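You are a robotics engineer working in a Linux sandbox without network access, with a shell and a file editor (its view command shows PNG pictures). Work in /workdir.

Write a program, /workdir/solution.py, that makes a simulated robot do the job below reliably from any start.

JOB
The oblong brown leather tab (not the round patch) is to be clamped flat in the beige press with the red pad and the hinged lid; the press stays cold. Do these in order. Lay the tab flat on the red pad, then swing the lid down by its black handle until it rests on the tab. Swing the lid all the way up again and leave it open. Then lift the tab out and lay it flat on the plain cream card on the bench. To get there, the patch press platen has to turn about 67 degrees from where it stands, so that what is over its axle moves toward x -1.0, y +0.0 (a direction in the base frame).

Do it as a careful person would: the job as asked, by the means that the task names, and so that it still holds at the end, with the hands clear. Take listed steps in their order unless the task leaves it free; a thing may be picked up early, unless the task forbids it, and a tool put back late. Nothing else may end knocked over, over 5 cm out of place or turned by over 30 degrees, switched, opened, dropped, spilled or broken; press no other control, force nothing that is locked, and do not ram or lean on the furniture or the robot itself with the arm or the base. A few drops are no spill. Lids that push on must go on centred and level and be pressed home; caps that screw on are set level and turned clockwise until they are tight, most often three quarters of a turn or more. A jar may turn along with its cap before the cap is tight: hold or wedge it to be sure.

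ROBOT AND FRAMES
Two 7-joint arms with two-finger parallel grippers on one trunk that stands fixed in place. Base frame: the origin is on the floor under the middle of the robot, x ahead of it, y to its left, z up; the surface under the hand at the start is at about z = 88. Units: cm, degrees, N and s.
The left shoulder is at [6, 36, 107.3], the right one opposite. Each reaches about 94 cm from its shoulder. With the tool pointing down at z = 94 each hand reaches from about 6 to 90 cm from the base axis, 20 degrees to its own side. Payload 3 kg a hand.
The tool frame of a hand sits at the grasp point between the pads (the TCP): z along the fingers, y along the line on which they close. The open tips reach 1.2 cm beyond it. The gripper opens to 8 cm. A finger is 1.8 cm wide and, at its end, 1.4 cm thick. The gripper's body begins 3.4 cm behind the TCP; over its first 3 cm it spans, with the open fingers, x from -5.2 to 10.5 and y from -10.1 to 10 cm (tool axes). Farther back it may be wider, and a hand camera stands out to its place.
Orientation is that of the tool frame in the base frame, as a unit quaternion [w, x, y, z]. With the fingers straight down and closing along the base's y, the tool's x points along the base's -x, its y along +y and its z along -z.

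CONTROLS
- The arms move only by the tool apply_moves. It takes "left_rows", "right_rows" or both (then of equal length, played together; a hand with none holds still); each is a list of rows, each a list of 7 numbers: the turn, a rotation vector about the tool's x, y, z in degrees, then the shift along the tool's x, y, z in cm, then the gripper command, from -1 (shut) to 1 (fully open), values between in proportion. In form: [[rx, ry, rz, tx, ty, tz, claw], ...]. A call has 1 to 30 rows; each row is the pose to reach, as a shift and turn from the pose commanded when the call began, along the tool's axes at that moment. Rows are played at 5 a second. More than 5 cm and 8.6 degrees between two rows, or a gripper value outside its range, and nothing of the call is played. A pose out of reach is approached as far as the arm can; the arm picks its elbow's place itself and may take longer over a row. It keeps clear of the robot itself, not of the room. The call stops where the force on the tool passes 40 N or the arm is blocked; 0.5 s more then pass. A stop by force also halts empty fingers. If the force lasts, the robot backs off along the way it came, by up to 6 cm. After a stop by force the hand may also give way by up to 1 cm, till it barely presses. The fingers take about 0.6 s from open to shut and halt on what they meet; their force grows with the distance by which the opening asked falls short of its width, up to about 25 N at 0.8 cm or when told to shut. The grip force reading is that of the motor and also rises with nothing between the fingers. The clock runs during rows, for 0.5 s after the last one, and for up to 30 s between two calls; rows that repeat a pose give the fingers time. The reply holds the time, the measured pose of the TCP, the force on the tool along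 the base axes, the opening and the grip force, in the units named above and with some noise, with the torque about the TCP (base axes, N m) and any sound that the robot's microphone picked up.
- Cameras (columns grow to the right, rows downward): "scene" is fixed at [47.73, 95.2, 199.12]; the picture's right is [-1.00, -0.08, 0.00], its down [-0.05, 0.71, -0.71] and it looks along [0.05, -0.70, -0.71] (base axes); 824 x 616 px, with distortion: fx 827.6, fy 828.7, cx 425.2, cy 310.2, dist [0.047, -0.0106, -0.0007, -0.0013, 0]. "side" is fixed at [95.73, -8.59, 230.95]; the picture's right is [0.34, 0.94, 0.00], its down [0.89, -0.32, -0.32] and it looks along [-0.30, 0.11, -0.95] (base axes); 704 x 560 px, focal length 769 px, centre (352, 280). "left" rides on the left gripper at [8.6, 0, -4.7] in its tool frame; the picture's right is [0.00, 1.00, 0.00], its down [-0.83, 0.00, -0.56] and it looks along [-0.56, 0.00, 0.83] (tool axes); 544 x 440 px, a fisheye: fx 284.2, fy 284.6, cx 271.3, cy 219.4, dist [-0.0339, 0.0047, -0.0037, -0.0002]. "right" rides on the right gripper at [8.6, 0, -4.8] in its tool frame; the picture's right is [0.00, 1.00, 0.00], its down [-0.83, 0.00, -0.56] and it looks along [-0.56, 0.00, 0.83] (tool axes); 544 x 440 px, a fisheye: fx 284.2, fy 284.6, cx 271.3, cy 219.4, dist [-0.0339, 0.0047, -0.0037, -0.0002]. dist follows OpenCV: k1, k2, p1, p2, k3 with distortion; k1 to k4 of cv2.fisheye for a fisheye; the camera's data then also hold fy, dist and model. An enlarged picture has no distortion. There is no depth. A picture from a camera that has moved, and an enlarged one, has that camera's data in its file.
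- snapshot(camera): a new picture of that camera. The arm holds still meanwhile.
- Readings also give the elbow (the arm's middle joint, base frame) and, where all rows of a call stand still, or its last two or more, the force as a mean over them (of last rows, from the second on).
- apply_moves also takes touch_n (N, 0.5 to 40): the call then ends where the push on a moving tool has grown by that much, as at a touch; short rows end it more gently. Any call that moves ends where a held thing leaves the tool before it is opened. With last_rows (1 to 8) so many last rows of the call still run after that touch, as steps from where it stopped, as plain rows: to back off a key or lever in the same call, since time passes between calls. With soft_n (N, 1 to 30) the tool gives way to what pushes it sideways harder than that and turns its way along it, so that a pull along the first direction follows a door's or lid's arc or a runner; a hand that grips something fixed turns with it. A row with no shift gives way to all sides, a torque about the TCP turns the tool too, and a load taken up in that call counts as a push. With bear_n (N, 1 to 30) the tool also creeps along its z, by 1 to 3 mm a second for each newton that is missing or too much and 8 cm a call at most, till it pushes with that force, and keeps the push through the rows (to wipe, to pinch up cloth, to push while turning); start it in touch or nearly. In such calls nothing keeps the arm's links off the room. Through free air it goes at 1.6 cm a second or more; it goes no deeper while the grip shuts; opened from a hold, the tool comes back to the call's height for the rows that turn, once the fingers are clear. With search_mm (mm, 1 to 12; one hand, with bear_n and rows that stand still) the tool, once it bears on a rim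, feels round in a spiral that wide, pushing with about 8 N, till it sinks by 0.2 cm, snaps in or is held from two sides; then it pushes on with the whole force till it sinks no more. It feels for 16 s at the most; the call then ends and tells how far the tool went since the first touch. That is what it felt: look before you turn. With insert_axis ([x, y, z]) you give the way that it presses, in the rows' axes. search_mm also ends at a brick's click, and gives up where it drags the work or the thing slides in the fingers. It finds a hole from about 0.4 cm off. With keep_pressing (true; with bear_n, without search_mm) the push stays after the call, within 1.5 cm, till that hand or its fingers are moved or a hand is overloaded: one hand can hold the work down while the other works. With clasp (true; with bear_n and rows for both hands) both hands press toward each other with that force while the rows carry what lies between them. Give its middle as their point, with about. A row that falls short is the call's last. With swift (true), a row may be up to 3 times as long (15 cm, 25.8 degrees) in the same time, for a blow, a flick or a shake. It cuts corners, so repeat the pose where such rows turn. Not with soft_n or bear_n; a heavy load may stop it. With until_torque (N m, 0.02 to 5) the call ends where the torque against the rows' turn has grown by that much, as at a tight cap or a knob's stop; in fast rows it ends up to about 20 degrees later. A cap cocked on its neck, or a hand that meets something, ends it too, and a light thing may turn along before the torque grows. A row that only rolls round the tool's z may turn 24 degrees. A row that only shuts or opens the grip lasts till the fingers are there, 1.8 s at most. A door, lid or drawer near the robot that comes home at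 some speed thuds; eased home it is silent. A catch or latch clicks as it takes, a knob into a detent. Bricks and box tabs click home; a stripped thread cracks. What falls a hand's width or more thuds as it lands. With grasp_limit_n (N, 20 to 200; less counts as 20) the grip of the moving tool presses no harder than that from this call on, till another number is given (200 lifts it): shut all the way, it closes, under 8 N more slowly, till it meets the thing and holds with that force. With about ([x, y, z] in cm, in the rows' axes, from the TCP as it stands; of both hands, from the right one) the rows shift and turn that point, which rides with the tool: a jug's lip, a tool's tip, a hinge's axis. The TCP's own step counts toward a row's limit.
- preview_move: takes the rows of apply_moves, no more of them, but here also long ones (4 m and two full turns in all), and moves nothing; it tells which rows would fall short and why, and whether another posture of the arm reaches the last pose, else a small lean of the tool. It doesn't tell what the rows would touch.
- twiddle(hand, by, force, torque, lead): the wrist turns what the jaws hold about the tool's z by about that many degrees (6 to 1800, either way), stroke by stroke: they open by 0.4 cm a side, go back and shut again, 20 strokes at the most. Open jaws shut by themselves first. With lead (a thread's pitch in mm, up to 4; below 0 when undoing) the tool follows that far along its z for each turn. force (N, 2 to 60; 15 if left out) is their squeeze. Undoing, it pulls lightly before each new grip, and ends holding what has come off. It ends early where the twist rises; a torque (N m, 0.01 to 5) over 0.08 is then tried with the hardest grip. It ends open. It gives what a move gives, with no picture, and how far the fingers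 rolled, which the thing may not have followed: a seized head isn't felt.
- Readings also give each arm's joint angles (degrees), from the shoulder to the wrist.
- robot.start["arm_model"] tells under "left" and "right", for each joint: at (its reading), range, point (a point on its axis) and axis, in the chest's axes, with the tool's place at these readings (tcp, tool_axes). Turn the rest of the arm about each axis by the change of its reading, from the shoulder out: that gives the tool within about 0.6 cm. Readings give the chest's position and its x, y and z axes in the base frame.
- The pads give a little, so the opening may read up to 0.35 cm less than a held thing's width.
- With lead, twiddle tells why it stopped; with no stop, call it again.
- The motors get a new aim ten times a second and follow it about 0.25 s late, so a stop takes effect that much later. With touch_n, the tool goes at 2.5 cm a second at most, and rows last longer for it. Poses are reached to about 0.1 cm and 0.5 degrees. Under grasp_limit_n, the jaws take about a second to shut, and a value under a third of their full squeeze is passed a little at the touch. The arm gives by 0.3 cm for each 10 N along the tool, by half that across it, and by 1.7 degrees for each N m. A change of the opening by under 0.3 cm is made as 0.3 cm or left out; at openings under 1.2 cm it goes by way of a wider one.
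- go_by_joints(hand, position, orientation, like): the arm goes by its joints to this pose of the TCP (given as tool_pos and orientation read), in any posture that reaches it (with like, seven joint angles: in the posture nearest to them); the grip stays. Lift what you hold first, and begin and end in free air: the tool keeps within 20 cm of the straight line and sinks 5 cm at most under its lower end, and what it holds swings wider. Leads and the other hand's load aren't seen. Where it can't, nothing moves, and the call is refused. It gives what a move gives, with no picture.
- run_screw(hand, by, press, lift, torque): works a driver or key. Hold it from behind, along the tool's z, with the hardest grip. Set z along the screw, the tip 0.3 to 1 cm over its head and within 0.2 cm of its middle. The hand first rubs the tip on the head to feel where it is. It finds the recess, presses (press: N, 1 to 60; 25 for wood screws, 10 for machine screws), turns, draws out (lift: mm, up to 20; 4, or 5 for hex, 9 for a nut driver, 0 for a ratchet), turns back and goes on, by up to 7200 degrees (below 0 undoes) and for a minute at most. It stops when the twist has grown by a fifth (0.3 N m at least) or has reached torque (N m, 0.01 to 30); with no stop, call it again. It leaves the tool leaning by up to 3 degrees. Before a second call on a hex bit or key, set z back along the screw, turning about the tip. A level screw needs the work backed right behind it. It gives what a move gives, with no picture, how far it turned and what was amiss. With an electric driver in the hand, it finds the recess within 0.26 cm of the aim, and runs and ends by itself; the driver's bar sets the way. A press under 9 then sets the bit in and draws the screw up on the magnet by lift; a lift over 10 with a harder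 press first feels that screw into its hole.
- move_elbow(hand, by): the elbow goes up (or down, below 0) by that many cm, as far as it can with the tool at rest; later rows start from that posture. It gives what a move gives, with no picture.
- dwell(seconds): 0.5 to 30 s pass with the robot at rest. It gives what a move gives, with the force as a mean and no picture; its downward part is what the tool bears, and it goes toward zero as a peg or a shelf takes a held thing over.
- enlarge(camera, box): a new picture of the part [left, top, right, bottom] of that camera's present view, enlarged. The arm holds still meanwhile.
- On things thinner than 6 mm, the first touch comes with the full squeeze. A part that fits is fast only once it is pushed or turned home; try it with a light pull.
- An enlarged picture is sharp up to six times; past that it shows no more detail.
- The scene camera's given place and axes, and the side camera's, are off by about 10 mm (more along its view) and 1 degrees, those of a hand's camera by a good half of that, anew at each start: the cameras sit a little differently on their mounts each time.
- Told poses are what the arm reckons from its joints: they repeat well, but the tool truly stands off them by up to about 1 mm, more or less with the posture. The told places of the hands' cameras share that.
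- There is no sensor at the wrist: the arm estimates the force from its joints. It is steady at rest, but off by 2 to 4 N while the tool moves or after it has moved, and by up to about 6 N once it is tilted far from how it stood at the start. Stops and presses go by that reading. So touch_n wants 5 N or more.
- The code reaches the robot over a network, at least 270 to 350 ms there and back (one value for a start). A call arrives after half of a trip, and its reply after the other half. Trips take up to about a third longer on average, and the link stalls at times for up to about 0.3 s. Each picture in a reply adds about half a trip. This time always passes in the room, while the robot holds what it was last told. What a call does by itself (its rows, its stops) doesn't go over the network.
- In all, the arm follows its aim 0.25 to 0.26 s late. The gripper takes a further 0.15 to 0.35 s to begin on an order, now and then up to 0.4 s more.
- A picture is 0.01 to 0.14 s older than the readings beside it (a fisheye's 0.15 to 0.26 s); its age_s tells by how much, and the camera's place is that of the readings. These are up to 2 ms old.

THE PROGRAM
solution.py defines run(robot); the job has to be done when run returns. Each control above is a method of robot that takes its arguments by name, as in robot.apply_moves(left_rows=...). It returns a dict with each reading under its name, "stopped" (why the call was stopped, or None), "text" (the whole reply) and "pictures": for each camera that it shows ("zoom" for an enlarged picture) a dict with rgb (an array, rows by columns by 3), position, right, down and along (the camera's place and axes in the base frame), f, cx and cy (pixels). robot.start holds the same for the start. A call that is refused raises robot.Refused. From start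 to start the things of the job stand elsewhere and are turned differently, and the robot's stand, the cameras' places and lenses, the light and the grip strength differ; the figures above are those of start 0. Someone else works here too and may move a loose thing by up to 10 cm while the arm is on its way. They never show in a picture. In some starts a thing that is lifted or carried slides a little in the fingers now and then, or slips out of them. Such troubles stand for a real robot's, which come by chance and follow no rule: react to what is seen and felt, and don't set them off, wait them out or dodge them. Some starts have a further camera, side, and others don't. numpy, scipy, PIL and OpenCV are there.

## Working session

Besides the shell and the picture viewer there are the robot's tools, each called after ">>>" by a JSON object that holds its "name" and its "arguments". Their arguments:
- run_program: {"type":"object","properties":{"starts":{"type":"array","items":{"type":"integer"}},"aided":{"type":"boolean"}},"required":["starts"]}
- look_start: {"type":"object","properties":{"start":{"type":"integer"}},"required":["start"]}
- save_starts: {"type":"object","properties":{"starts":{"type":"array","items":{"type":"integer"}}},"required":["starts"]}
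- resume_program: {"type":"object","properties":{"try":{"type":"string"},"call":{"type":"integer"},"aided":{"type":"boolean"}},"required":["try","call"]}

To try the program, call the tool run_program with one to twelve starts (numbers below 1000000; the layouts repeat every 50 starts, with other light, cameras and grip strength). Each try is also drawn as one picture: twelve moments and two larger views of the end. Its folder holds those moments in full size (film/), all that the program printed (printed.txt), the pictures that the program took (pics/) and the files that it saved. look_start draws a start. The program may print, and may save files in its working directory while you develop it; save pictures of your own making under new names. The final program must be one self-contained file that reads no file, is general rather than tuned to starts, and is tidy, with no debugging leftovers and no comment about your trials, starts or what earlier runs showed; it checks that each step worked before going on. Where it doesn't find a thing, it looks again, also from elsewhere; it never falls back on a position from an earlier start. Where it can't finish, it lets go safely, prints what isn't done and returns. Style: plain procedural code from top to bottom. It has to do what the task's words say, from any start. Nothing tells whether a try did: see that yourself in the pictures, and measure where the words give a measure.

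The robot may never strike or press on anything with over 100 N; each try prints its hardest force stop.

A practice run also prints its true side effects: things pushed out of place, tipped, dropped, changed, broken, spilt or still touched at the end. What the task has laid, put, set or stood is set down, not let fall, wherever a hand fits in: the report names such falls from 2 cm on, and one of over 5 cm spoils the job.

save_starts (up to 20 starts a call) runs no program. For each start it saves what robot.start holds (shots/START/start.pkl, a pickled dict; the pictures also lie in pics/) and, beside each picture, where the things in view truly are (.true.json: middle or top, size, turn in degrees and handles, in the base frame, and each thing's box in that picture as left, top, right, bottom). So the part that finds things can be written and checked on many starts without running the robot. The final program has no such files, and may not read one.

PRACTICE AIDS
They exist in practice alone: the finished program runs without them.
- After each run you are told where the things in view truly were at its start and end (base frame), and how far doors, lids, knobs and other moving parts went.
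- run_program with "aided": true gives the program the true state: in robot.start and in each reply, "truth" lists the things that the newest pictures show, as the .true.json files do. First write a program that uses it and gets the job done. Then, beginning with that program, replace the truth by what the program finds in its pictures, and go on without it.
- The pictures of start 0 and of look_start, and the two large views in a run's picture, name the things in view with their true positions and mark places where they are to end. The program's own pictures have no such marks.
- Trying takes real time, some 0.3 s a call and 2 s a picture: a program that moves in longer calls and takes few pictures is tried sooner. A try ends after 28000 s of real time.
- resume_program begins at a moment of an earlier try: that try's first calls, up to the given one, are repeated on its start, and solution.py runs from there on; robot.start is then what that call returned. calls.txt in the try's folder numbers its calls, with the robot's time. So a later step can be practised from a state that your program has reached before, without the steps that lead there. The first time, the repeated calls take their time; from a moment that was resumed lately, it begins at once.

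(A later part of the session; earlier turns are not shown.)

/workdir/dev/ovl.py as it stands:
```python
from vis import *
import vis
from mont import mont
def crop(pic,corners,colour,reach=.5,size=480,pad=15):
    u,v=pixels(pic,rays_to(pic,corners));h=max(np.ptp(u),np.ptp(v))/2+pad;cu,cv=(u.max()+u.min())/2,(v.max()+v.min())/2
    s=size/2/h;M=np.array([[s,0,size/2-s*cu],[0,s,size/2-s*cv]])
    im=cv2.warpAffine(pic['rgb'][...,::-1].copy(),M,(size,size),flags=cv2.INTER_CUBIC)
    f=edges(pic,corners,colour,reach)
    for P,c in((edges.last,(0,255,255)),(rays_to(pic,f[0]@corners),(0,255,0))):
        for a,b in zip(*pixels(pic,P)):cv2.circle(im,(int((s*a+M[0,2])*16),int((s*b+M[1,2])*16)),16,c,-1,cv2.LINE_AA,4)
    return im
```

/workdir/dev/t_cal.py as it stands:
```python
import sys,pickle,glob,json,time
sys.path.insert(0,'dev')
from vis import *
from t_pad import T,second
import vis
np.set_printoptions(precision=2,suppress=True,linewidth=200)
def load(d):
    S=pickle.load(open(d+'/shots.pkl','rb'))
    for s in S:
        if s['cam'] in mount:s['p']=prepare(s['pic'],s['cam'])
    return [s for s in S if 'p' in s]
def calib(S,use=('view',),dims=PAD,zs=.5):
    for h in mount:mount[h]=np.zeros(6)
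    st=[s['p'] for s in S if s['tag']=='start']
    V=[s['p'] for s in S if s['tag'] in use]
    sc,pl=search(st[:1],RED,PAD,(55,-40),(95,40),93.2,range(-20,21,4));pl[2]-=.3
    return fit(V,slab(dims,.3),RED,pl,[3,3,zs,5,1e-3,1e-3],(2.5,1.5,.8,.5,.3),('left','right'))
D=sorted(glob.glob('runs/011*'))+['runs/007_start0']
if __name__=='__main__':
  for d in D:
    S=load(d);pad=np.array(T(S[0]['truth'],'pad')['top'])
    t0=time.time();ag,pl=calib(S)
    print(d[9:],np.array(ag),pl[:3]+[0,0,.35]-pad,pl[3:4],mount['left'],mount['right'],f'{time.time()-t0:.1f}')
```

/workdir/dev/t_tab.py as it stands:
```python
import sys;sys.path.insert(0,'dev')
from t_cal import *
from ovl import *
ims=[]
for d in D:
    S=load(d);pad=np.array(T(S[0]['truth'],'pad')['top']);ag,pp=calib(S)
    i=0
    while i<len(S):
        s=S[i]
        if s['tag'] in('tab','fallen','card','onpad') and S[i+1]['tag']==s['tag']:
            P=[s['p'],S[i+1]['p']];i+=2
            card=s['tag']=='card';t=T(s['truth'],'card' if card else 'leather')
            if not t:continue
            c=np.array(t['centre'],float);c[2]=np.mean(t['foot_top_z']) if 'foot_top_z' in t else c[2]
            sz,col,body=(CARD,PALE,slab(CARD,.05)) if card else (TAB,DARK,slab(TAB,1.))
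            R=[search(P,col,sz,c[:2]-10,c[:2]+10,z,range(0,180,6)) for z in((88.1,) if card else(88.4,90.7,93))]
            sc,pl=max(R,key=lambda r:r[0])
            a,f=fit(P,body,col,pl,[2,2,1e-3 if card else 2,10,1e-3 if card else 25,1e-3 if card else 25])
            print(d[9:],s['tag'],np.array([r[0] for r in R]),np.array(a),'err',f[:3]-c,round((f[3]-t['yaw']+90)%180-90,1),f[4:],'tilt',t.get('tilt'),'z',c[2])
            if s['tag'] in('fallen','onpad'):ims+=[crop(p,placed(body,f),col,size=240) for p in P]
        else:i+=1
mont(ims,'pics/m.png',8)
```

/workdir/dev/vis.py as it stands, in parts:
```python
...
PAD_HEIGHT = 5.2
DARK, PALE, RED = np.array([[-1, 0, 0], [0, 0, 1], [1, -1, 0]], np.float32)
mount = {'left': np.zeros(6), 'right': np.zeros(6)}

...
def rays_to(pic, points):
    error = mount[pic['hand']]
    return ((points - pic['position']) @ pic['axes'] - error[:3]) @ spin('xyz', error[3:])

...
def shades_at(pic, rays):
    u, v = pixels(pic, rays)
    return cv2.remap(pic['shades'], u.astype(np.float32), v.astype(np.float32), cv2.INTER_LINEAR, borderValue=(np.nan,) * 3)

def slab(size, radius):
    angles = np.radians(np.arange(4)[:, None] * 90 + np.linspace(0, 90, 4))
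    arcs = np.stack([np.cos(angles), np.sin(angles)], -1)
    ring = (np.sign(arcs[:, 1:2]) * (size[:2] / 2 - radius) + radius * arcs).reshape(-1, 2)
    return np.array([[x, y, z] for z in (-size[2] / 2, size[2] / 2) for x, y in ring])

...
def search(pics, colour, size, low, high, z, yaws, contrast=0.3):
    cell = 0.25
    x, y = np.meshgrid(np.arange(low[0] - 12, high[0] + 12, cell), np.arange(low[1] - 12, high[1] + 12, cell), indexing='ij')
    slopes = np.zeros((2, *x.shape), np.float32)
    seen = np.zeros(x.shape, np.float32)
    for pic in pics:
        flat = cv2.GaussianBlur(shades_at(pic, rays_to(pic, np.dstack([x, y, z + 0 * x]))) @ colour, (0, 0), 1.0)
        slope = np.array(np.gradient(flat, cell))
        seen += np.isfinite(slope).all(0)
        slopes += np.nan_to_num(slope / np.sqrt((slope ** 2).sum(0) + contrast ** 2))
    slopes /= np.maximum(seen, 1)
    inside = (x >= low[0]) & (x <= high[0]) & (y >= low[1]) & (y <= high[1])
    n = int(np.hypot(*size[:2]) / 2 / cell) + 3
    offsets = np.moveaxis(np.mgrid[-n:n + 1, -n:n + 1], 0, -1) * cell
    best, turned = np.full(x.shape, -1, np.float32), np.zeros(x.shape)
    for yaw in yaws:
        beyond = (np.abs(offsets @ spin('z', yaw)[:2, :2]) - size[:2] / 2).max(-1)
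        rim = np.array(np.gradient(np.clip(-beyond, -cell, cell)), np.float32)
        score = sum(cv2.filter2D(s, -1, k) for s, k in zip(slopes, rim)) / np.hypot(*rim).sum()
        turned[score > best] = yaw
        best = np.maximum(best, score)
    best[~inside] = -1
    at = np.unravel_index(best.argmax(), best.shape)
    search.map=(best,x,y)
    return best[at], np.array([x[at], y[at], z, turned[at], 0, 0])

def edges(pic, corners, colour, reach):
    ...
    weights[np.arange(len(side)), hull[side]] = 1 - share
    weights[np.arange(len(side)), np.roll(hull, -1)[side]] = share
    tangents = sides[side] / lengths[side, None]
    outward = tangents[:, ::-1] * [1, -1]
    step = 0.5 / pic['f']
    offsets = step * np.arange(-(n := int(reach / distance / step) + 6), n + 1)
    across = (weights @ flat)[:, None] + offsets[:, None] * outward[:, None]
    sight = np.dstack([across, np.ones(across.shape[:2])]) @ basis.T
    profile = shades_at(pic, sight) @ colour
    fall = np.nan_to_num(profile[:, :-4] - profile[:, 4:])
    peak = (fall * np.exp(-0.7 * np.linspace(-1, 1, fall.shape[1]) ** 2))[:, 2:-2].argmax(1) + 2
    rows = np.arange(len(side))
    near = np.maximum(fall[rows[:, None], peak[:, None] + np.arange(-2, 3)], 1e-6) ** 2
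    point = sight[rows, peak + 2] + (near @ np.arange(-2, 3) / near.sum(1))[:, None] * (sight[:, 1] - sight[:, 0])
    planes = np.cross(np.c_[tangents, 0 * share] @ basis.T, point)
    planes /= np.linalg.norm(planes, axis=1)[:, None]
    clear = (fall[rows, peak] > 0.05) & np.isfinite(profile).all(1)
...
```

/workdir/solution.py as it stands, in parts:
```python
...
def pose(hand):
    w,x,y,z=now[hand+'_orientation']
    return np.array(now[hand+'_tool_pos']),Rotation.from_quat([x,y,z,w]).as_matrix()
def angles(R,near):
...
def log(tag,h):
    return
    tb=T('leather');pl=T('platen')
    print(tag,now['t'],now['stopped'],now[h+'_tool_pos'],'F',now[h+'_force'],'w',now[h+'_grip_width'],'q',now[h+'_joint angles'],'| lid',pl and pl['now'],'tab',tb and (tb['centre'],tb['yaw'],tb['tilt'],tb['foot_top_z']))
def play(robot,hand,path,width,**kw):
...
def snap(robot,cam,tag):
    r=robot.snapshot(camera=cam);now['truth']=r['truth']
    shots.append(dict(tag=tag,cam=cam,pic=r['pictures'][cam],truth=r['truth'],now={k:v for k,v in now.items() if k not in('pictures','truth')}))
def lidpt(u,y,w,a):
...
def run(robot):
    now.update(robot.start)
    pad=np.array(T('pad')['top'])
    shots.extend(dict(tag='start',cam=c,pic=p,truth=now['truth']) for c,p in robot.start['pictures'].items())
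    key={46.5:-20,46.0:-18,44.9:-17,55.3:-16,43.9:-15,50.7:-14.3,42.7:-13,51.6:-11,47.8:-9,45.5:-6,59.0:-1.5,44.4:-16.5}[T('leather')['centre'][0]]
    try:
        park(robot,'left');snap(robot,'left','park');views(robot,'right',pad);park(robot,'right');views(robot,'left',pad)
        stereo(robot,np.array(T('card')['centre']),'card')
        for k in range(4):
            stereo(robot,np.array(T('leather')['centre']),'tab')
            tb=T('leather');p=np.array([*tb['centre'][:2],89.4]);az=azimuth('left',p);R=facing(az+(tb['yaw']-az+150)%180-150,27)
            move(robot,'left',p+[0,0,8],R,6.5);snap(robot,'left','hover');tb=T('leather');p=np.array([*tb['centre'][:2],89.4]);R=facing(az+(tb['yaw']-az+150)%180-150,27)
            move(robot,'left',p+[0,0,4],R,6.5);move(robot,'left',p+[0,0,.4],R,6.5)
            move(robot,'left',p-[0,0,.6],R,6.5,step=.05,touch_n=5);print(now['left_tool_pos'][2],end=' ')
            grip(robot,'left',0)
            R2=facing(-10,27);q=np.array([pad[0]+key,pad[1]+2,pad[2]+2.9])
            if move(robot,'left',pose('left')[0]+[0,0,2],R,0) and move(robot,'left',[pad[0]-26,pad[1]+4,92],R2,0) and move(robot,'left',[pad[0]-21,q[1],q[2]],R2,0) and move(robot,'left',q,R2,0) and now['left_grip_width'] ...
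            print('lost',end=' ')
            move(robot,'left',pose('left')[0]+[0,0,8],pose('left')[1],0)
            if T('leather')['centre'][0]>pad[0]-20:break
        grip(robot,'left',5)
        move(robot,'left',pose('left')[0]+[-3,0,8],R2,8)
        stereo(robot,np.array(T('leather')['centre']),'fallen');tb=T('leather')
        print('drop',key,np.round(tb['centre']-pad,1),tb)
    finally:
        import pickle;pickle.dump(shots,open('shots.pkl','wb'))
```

View /workdir/pics/m.png

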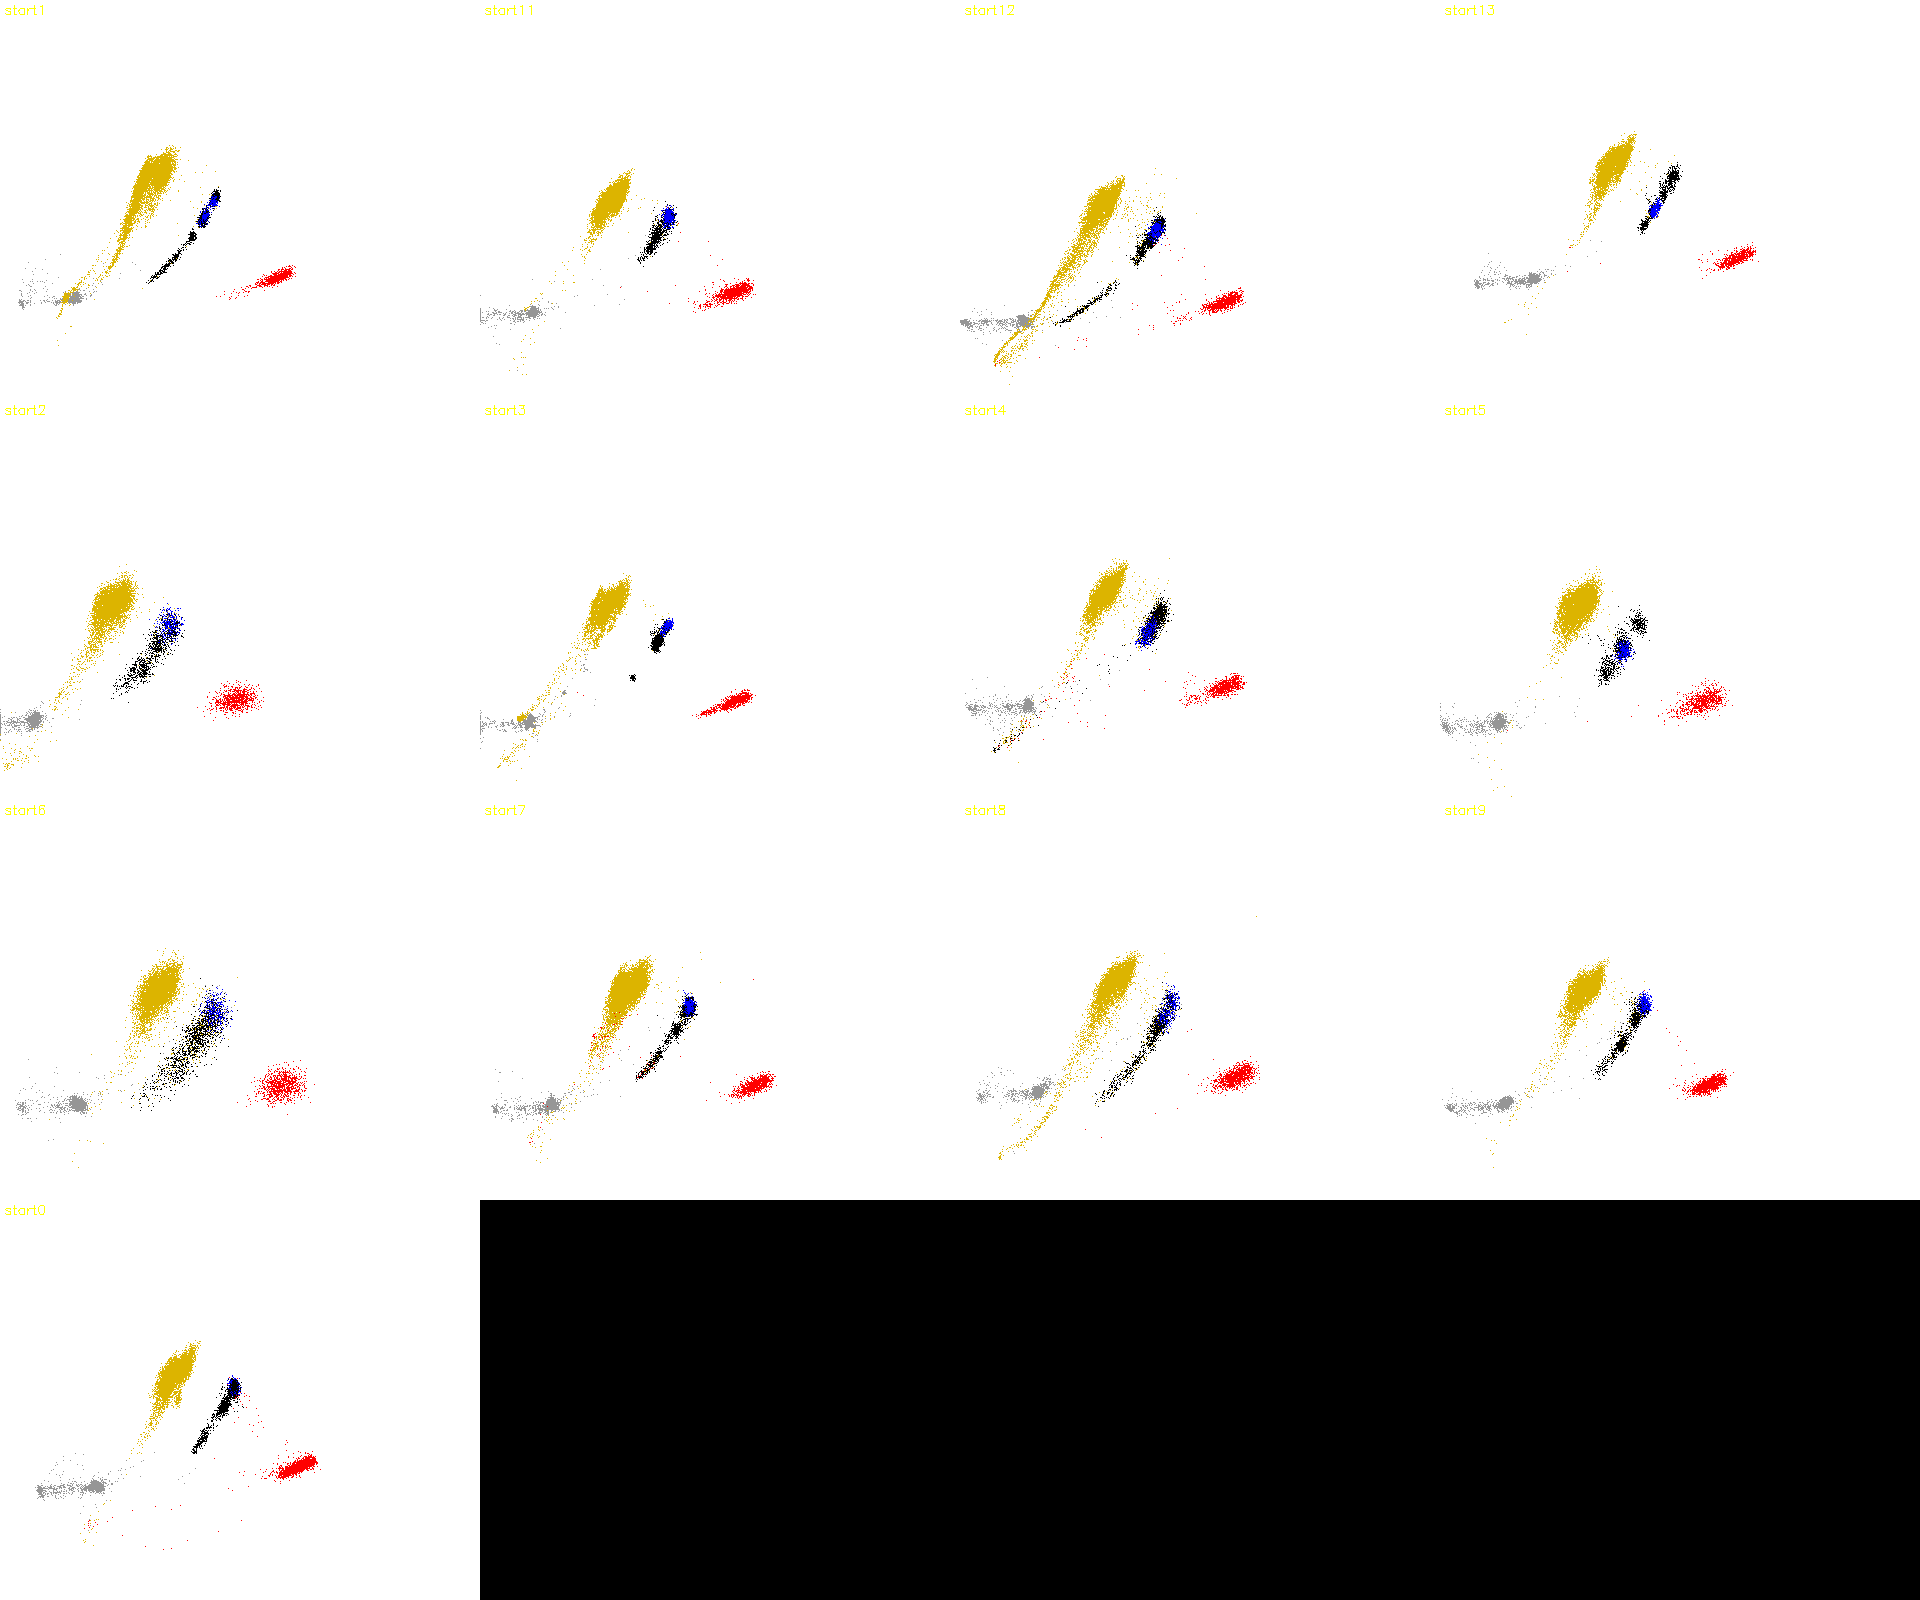

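```bash
cd /workdir && python3 - <<'E'
s=open('dev/vis.py').read()
s=s.replace("DARK, PALE, RED = np.array([[-1, 0, 0], [0, 0, 1], [1, -1, 0]], np.float32)\n","tones = {}\n")
s=s.replace("def slab(",'''def chroma(shades):
    return shades[..., :2] - shades[..., 1:]

def RED(shades):
    return chroma(shades)[..., 0]

def PALE(shades):
    return shades[..., 2]

KD=.0
def DARK(shades):
    off = chroma(shades) - tones['glossy']
    line = tones['matt'] - tones['glossy']
    apart = np.linalg.norm(off - np.clip(off @ line / (line @ line), 0, 1)[..., None] * line, axis=-1)
    return (-3 * np.minimum(apart, 0.15) - KD * shades[..., 0]).astype(np.float32)

def learn_tones(pics, pad):
    x, y = np.meshgrid(np.linspace(-1, 1, 20), np.linspace(-1, 1, 20))
    patches = [pad + np.dstack([a + x * b, y * c, z + 0 * x]) for a, b, c, z in ((-11.5, 2, 9, -0.7), (0, 7, 8, 0), (-22, 6, 20, -5.2))]
    beige, red, wood = [np.nanmedian([chroma(shades_at(pic, rays_to(pic, p))) for pic in pics], (0, 1, 2)) for p in patches]
    tones['glossy'] = beige + 0.3 * (wood - beige) + 0.35 * (red - beige)
    tones['matt'] = beige + 0.72 * (wood - beige) + 0.39 * (red - beige)

def slab(''')
s=s.replace("shades_at(pic, rays_to(pic, np.dstack([x, y, z + 0 * x]))) @ colour","colour(shades_at(pic, rays_to(pic, np.dstack([x, y, z + 0 * x]))))")
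s=s.replace("shades_at(pic, sight) @ colour","colour(shades_at(pic, sight))")
open('dev/vis.py','w').write(s)
s=open('dev/t_tab.py').read()
s=s.replace("ag,pp=calib(S)\n","ag,pp=calib(S);learn_tones([s['p'] for s in S if s['tag']=='view' and s['cam']=='left'],pp[:3]+[0,0,.3])\n").replace("ims=[]","ims=[];vis.KD=float(sys.argv[1])").replace("            if not t:continue","            if not t or card:continue")
open('dev/t_tab.py','w').write(s)
E
python3 dev/t_tab.py 0.2 | grep -v ' tab ' ; echo;  python3 dev/t_tab.py 0
```

```text
start1 fallen [0.74 0.32 0.2 ] [1. 1.] err [ 0.01 -0.3   0.02] 0.2 [-1.17 -2.45] tilt 0 z 88.25
start11 fallen [0.23 0.3  0.65] [0.72 0.99] err [0.06 0.05 0.01] 0.3 [-0.93  0.85] tilt 0 z 93.45
start12 fallen [0.27 0.31 0.68] [1.   0.99] err [-0.03  0.03  0.02] -0.1 [-1.28 -3.44] tilt 0 z 93.45
start13 fallen [0.44 0.48 0.41] [0.99 1.  ] err [-0.07  0.07  0.09] 0.2 [-28.2    0.02] tilt 30 z 90.55
start2 fallen [0.73 0.36 0.21] [0.86 0.9 ] err [-0.05  0.03  0.26] -0.7 [-1.04 -1.33] tilt 0 z 88.25
start3 fallen [0.76 0.35 0.2 ] [0.9  0.99] err [ 0.08 -0.02  0.27] -0.3 [-1.11 -0.95] tilt 0 z 88.25
start4 fallen [0.43 0.48 0.41] [0.99 0.99] err [-0.08  0.08  0.12] -0.4 [-29.04   2.22] tilt 30 z 90.5
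start5 fallen [0.43 0.45 0.38] [0.99 0.99] err [ 0.03 -0.02 -0.02] -0.4 [-29.34  -1.23] tilt 30 z 90.5
start6 fallen [0.28 0.31 0.73] [0.95 0.97] err [ 0.06 -0.12  0.03] -0.1 [-0.98 -1.38] tilt 0 z 92.75
start7 fallen [0.31 0.33 0.7 ] [1.   0.99] err [ 0.07 -0.16 -0.05] -0.5 [0.14 0.3 ] tilt 0 z 92.75
start8 fallen [0.24 0.33 0.63] [0.66 0.91] err [-0.19 -0.03 -0.22] 0.0 [ 7.65 -4.17] tilt 7 z 93.0
start9 fallen [0.28 0.31 0.58] [0.82 0.97] err [ 0.1  -0.02 -0.13] 1.0 [-8.19  2.76] tilt 7 z 93.3
start0 onpad [0.36 0.46 0.69] [1.   0.75] err [-0.08  0.09 -0.24] 0.6 [0.   0.13] tilt 0 z 93.45

start1 tab [0.7  0.4  0.23] [0.99 0.93] err [-0.04 -0.18  0.11] 2.6 [-3.16  4.67] tilt 0 z 88.25
start1 tab [0.7  0.42 0.23] [1.   0.96] err [-0.14 -0.22  0.16] 2.2 [-3.15  4.64] tilt 0 z 88.25
start1 fallen [0.72 0.3  0.18] [0.99 0.99] err [ 0.01 -0.31  0.03] 0.3 [-1.39 -2.11] tilt 0 z 88.25
start11 tab [0.74 0.29 0.18] [0.91 0.95] err [0.01 0.03 0.16] 0.6 [-1.66  6.55] tilt 0 z 88.25
start11 fallen [0.23 0.3  0.62] [0.72 0.99] err [0.06 0.06 0.01] 0.3 [-0.97  0.96] tilt 0 z 93.45
start12 tab [0.74 0.39 0.22] [0.99 0.97] err [0.04 0.08 0.01] -0.8 [-0.01  7.27] tilt 0 z 88.25
start12 tab [0.72 0.39 0.22] [0.97 0.95] err [0.04 0.05 0.01] -0.9 [0.06 7.8 ] tilt 0 z 88.25
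start12 fallen [0.26 0.31 0.66] [1.   0.97] err [-0.03  0.02  0.03] -0.1 [-1.43 -3.77] tilt 0 z 93.45
start13 tab [0.7  0.27 0.17] [0.82 0.96] err [-0.02  0.03  0.21] 1.5 [-2.33  5.61] tilt 0 z 88.25
start13 fallen [0.41 0.49 0.4 ] [0.99 1.  ] err [-0.07  0.07  0.1 ] 0.1 [-27.85   0.41] tilt 30 z 90.55
start2 tab [0.75 0.38 0.22] [0.88 0.93] err [-0.09  0.08  0.3 ] -1.2 [1.05 7.2 ] tilt 0 z 88.25
start2 fallen [0.7  0.29 0.16] [0.82 0.85] err [-0.03  0.02  0.26] -0.9 [-1.37 -1.08] tilt 0 z 88.25
start3 tab [0.72 0.45 0.25] [0.95 1.  ] err [ 0.11 -0.06  0.21] 2.8 [-2.4   6.15] tilt 0 z 88.25
start3 fallen [0.73 0.31 0.18] [0.84 0.96] err [ 0.09 -0.02  0.29] -0.4 [-1.5  -1.06] tilt 0 z 88.25
start4 tab [0.71 0.34 0.2 ] [0.82 0.93] err [ 0.03 -0.    0.06] 2.1 [-1.59  7.86] tilt 0 z 88.25
start4 fallen [0.41 0.49 0.4 ] [0.99 0.99] err [-0.08  0.08  0.13] -0.5 [-28.67   2.81] tilt 30 z 90.5
start5 tab [0.71 0.39 0.22] [0.91 0.94] err [-0.11 -0.04  0.2 ] 2.2 [-2.28  6.36] tilt 0 z 88.25
start5 fallen [0.42 0.46 0.37] [0.97 0.97] err [ 0.01 -0.02 -0.  ] -0.5 [-29.12  -0.67] tilt 30 z 90.5
start6 tab [0.7  0.46 0.23] [0.97 0.84] err [-0.01 -0.11  0.01] 0.4 [-1.1   6.75] tilt 0 z 88.25
start6 fallen [0.25 0.29 0.7 ] [0.96 0.96] err [ 0.06 -0.12  0.03] -0.2 [-0.99 -1.43] tilt 0 z 92.75
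start7 tab [0.71 0.26 0.16] [0.84 0.95] err [-0.02 -0.06  0.03] -0.2 [-2.16  8.56] tilt 0 z 88.25
start7 tab [0.72 0.26 0.15] [0.66 0.88] err [-0.04 -0.08  0.03] -0.8 [-2.49  1.47] tilt 0 z 88.25
start7 tab [0.71 0.27 0.15] [0.7  0.75] err [-0.07 -0.05  0.06] -0.7 [-2.18 -0.14] tilt 0 z 88.25
start7 fallen [0.28 0.31 0.68] [1.   0.99] err [ 0.06 -0.16 -0.05] -0.5 [0.06 0.3 ] tilt 0 z 92.75
start8 tab [0.74 0.31 0.19] [0.96 0.81] err [-0.05 -0.03  0.12] -1.5 [1.03 8.69] tilt 0 z 88.25
start8 fallen [0.24 0.32 0.62] [0.69 0.89] err [-0.19 -0.03 -0.21] 0.0 [ 7.77 -4.57] tilt 7 z 93.0
start9 tab [0.72 0.3  0.19] [0.97 0.95] err [-0.04  0.06  0.19] -1.5 [1.88 5.99] tilt 0 z 88.25
start9 fallen [0.23 0.29 0.56] [0.82 0.97] err [ 0.1  -0.02 -0.13] 1.0 [-8.14  2.88] tilt 7 z 93.3
start0 tab [0.75 0.32 0.16] [0.9  0.88] err [-0.13 -0.06 -0.02] 1.1 [0.69 0.25] tilt 0 z 88.25
start0 onpad [0.34 0.45 0.67] [1.   0.76] err [-0.07  0.09 -0.25] 0.6 [-0.    0.15] tilt 0 z 93.45
start0 tab [0.26 0.34 0.61] [1.   0.96] err [-0.19  0.17 -0.18] 0.9 [ 0.01 -0.06] tilt 0 z 93.45
```

View /workdir/pics/m.png

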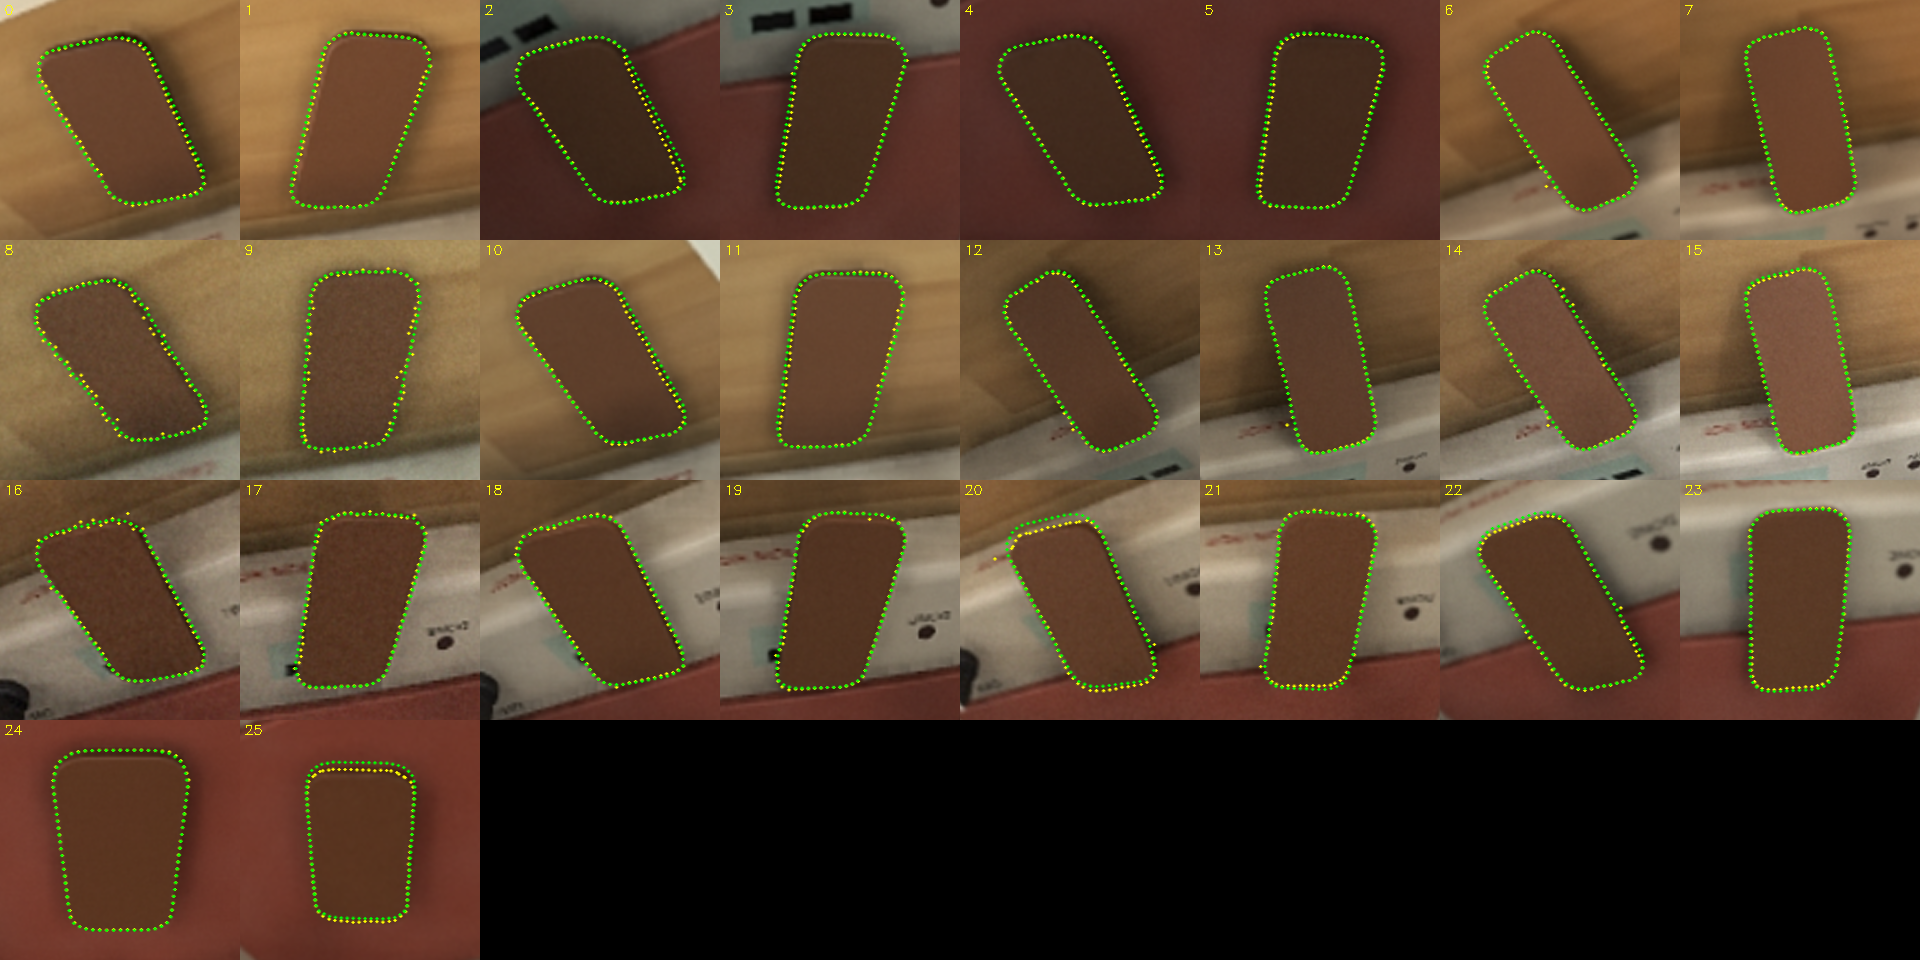

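```bash
cd /workdir && cat > dev/main.py <<'E'
"""Clamps the leather tab in the patch press, opens the press again and lays the tab on the card.

The left hand handles the tab and the right hand the lid. Things are found by fitting their outlines to
pictures of the hand cameras, whose mounts are first calibrated on the red pad.
A place is [x, y, z, yaw, pitch, roll] and a pose is (point, axes), in cm and degrees.
The press frame lies on the middle of the pad's top, with x toward the hinge.
"""
from itertools import product

import cv2
import numpy as np
from scipy.optimize import least_squares
from scipy.spatial.transform import Rotation

BENCH_Z = 88.0
TAB = np.array([9.0, 4.0, 0.5])
CARD = np.array([9.0, 6.0, 0.1])
PAD = np.array([16.9, 17.9, 0.6])
PAD_HEIGHT = 5.2
HINGE = (11.4, 0.0, 4.8)
BAR = np.array([-18.5, -1.5, 3.0])  # where the handle is gripped, from the hinge of the shut lid
LID_DOWN, LID_UP = 2.6, 70.0
PRESS_BOXES = np.array([[(-14.4, -11.5, -5.2), (14.5, 11.5, -0.7)],  # base
                        [(-8.5, -9.0, -0.7), (8.5, 9.0, 0.0)],  # pad
                        [(-13.0, -7.4, -0.7), (-10.2, -4.6, 1.7)],  # heat dial
                        [(9.0, -7.0, -0.7), (14.0, 7.0, 6.5)]])  # hinge
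LID_BOX = np.array([(-19.5, -9.0, -4.8), (-3.5, 9.0, -1.8)])
HANDLE_BOX = np.array([(-19.4, -5.9, -1.8), (-15.6, 5.9, 3.9)])
HAND_BOXES = [[(-1.8, -10, -4.2), (1.8, 10, -3.35), 0.6],  # face of the gripper
              [(-2.7, -10, -10.7), (2.7, 10, -7), 1.8],  # its body
              [(-5.2, -1.7, -8), (-3, 1.7, -4.4), 1.2],  # its plug
              [(7.4, -1.4, -8.2), (10.8, 1.4, -4.7), 1.2],  # camera
              [(-4, -4, -27), (4, 4, -10.7), 2.7]]  # wrist
GRIP_TILT = 27  # a tilted hand reaches the pad and keeps clear of the open lid
SHUT, AROUND_BAR, OFF_TAB, AROUND_TAB, OPEN = 0.0, 3.2, 5.5, 6.5, 8.0
SIDE = {'left': 1, 'right': -1}
DOWN = np.diag([-1.0, 1.0, -1.0])
UP = np.array([0.0, 0.0, 1.0])
FIXED = 1e-3

now = {}  # the latest readings
known = {}  # the latest places of 'press', 'tab' and 'card', and the angle of the 'lid'
mount = {}  # shift and turn of each hand camera from where it is told to be
tones = {}  # colours of the 'beige' press, the 'red' pad and the 'wood' in the left camera


# Geometry

def spin(axes, degrees):
    return Rotation.from_euler(axes, degrees, degrees=True).as_matrix()


def facing(heading, tilt=0, lean=0):
    """Tool axes with the fingers down and tilted toward the heading; the camera is behind them."""
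    return spin('ZYX', [heading, -tilt, lean]) @ DOWN


def placed(points, place):
    return place[:3] + np.asarray(points) @ spin('ZYX', place[3:]).T


def within(points, place):
    return (np.asarray(points) - place[:3]) @ spin('ZYX', place[3:])


def by_press(x, y, z, yaw=0, pitch=0):
    """The place in the base frame of what is given in the press frame."""
    return np.r_[placed([x, y, z], known['press']), known['press'][3] + yaw, pitch, 0]


def lid_place(angle):
    return by_press(*HINGE, pitch=angle)


def lattice(low, high, step):
    ticks = [np.linspace(a, b, int(np.ceil((b - a) / step)) + 1) for a, b in zip(low, high)]
    return np.array(list(product(*ticks)))


def slab(size, radius):
    """Corners of a flat box with a rounded outline."""
    turns = np.radians(np.arange(4)[:, None] * 90 + np.linspace(0, 90, 4))
    arcs = np.dstack([np.cos(turns), np.sin(turns)])
    ring = (np.sign(arcs[:, 1:2]) * (size[:2] / 2 - radius) + radius * arcs).reshape(-1, 2)
    return np.array([[x, y, z] for z in (-size[2] / 2, size[2] / 2) for x, y in ring])


def gap(points, low, high):
    """Distance of the nearest point from a box; below zero inside it."""
    beyond = np.maximum(low - points, points - high)
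    return (np.linalg.norm(np.maximum(beyond, 0), axis=-1) + np.minimum(beyond.max(-1), 0)).min()


def on_press(point):
    x, y, z = within(point, known['press'])
    return x > -16 and abs(y) < 12 and z > -1.5


# Pictures

def prepare(pic, hand):
    """Adds log colours, blanked outside the lens's circle and where the fingers are."""
    shades = np.log(cv2.GaussianBlur(pic['rgb'].astype(np.float32), (0, 0), 0.7) + 6)
    down, right = np.indices(shades.shape[:2]) - np.array([pic['cy'], pic['cx']])[:, None, None]
    shades[(np.hypot(right, down) > 1.02 * pic['f']) | (down > 0.35 * pic['f'])] = np.nan
    return dict(pic, hand=hand, shades=shades, axes=np.array([pic['right'], pic['down'], pic['along']]).T)


def snap(robot, hand):
    robot.dwell(seconds=0.5)
    return prepare(robot.snapshot(camera=hand)['pictures'][hand], hand)


def rays_to(pic, points):
    error = mount[pic['hand']]
    return ((points - pic['position']) @ pic['axes'] - error[:3]) @ spin('xyz', error[3:])


def shades_along(pic, rays):
    x, y, z = np.moveaxis(rays, -1, 0)
    r = np.hypot(x, y) + 1e-9
    angle = np.arctan2(r, z)
    scale = angle * np.polyval([*pic['dist'][::-1], 1], angle ** 2) / r
    pixels = np.dstack([pic['f'] * x * scale + pic['cx'], pic['fy'] * y * scale + pic['cy']])
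    return cv2.remap(pic['shades'], pixels.astype(np.float32), None, cv2.INTER_LINEAR, borderValue=(np.nan,) * 3)


def shades_at(pic, points):
    return shades_along(pic, rays_to(pic, points))


def chroma(shades):
    return shades[..., :2] - shades[..., 1:]


def like_pad(shades):
    return chroma(shades)[..., 0]


def like_card(shades):
    wood = tones['wood'] - tones['beige']
    return -1.2 * np.clip((chroma(shades) - tones['beige']) @ wood / (wood @ wood), 0.1, 0.7)


def like_tab(shades):
    """Leather is dark, and its hue lies between the wood's and the pad's; gloss only makes it paler."""
    wood, red = tones['wood'] - tones['beige'], tones['red'] - tones['beige']
    glossy, matt = 0.3 * wood + 0.35 * red, 0.72 * wood + 0.39 * red
    off, line = chroma(shades) - tones['beige'] - glossy, matt - glossy
    apart = np.linalg.norm(off - np.clip(off @ line / (line @ line), 0, 1)[..., None] * line, axis=-1)
    return -3 * np.minimum(apart, 0.15) - 0.3 * shades[..., 0]


def search(pics, likeness, size, middle, span, yaws):
    """Score and place of the best level rectangle within the span round the middle."""
    cell = 0.25
    dx, dy = np.meshgrid(*[np.arange(-s - size[1], s + size[1] + 4, cell) - 2 for s in span], indexing='ij')
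    points = middle + np.dstack([dx, dy, 0 * dx])
    slopes, views = np.zeros((2, *dx.shape), np.float32), np.zeros(dx.shape, np.float32)
    for pic in pics:
        slope = np.array(np.gradient(cv2.GaussianBlur(likeness(shades_at(pic, points)), (0, 0), 1.0), cell))
        views += np.isfinite(slope).all(0)
        slopes += np.nan_to_num(slope / np.sqrt((slope ** 2).sum(0) + 0.1))
    slopes /= np.maximum(views, 1)
    n = int(np.hypot(*size[:2]) / 2 / cell) + 3
    offsets = np.moveaxis(np.mgrid[-n:n + 1, -n:n + 1], 0, -1) * cell
    outside = (np.abs(dx) > span[0]) | (np.abs(dy) > span[1])
    found = []
    for yaw in yaws:
        beyond = (np.abs(offsets @ spin('z', yaw)[:2, :2]) - size[:2] / 2).max(-1)
        rim = np.array(np.gradient(np.clip(-beyond, -cell, cell)), np.float32)
        score = sum(cv2.filter2D(s, -1, k) for s, k in zip(slopes, rim)) / np.hypot(*rim).sum() - outside
        found.append((score.max(), np.r_[points.reshape(-1, 3)[score.argmax()], yaw, 0, 0]))
    return max(found, key=lambda item: item[0])


def edges(pic, corners, likeness, leeway):
    """Looks for a convex body's outline near where its corners put it.

    Gives points of that outline, as weights over the corners, and the planes of sight they were seen in.
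    """
    rays = rays_to(pic, corners)
    ahead = rays.mean(0)
    basis = Rotation.align_vectors([ahead], [UP])[0].as_matrix()
    depth = rays @ basis[:, 2]
    flat = rays @ basis[:, :2] / depth[:, None]
    first = cv2.convexHull(flat.astype(np.float32), returnPoints=False).ravel()
    second = np.roll(first, -1)
    lengths = np.linalg.norm(flat[second] - flat[first], axis=1)
    along = np.interp(np.arange(100) / 100 * lengths.sum(), np.cumsum([0, *lengths]), np.arange(len(first) + 1))
    side, share = along.astype(int), along[:, None] % 1
    weights = np.eye(len(corners))[first[side]] * (1 - share) + np.eye(len(corners))[second[side]] * share
    tangents = (flat[second] - flat[first])[side] / lengths[side, None]
    step = 0.5 / pic['f']
    n = int(leeway / np.linalg.norm(ahead) / step) + 6
    across = (weights @ flat)[:, None] + step * np.arange(-n, n + 1)[:, None] * (tangents[:, None, ::-1] * [1, -1])
    sight = np.dstack([across, np.ones(across.shape[:2])]) @ basis.T
    profile = likeness(shades_along(pic, sight))
    fall = np.nan_to_num(profile[:, :-4] - profile[:, 4:])
    peak = (fall * np.exp(-0.7 * np.linspace(-1, 1, fall.shape[1]) ** 2))[:, 2:-2].argmax(1) + 2
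    rows, around = np.arange(len(side))[:, None], peak[:, None] + np.arange(-2, 3)
    strength = np.maximum(fall[rows, around], 1e-6)
    seen = (sight[rows, around + 2] * strength[..., None] ** 2).sum(1)
    planes = np.cross(tangents @ basis[:, :2].T, seen)
    clear = (strength[:, 2] > 0.06) & np.isfinite(profile).all(1)
    weights /= depth
    return (weights / weights.sum(1)[:, None])[clear], (planes / np.linalg.norm(planes, axis=1)[:, None])[clear]


def fit(pics, body, likeness, place, slack, leeways=(1.2, 0.8, 0.5, 0.3), hands=()):
    """Moves a body, and the camera mounts of the given hands, till its outline meets the pictures' edges.

    Gives the share of the outline that was met in each picture, and the body's place.
    """
    guess = np.concatenate([place, *[np.zeros(6) for _ in hands]])
    slack = np.concatenate([slack, *[[0.3, 0.3, 0.5, 0.4, 0.4, 0.4] for _ in hands]])

    def corners(moved):
        values = guess + moved * slack
        mount.update(zip(hands, values[6:].reshape(-1, 6)))
        return placed(body, values[:6])

    def misses(moved):
        points = corners(moved)
        rays = [rays_to(pic, weights @ points) for pic, (weights, _) in zip(pics, outlines)]
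        return [pic['f'] * (ray * planes).sum(1) / np.linalg.norm(ray, axis=1)
                for pic, ray, (_, planes) in zip(pics, rays, outlines)]

    def errors(moved):
        return np.r_[softness * np.arcsinh(np.concatenate(misses(moved)) / softness), moved]

    moved = np.zeros(len(guess))
    for leeway in leeways:
        outlines = [edges(pic, corners(moved), likeness, leeway) for pic in pics]
        softness = 2 * leeway
        moved = moved + least_squares(lambda change: errors(moved + change), 0 * moved, max_nfev=20).x
    return np.array([(np.abs(miss) < 2).sum() / 100 for miss in misses(moved)]), (guess + moved * slack)[:6]


# Motion

def shoulder(hand):
    return np.array([6, 36 * SIDE[hand], 107.3])


def azimuth(hand, point):
    x, y, _ = point - shoulder(hand)
    return np.degrees(np.arctan2(y, x))


def pose(hand):
    return np.array(now[hand + '_tool_pos']), Rotation.from_quat(np.roll(now[hand + '_orientation'], -1)).as_matrix()


def angles(hand, point, axes):
    """Heading, tilt and lean of the tool, with the heading in the range that the wrist can turn through."""
    heading, tilt, lean = Rotation.from_matrix(axes @ DOWN).as_euler('ZYX', degrees=True)
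    middle = azimuth(hand, point) - 60 * SIDE[hand]
    return np.array([middle + (heading - middle + 180) % 360 - 180, -tilt, lean])


def line(hand, start, end, step=4.0):
    first, last = angles(hand, *start), angles(hand, *end)
    count = max(np.linalg.norm(end[0] - start[0]) / step, np.abs(last - first).sum() / 7.5, 1)
    return [(start[0] + share * (end[0] - start[0]), facing(*(first + share * (last - first))))
            for share in np.linspace(0, 1, int(np.ceil(count)) + 1)[1:]]


def rows_for(hand, path, width):
    point, axes = pose(hand)
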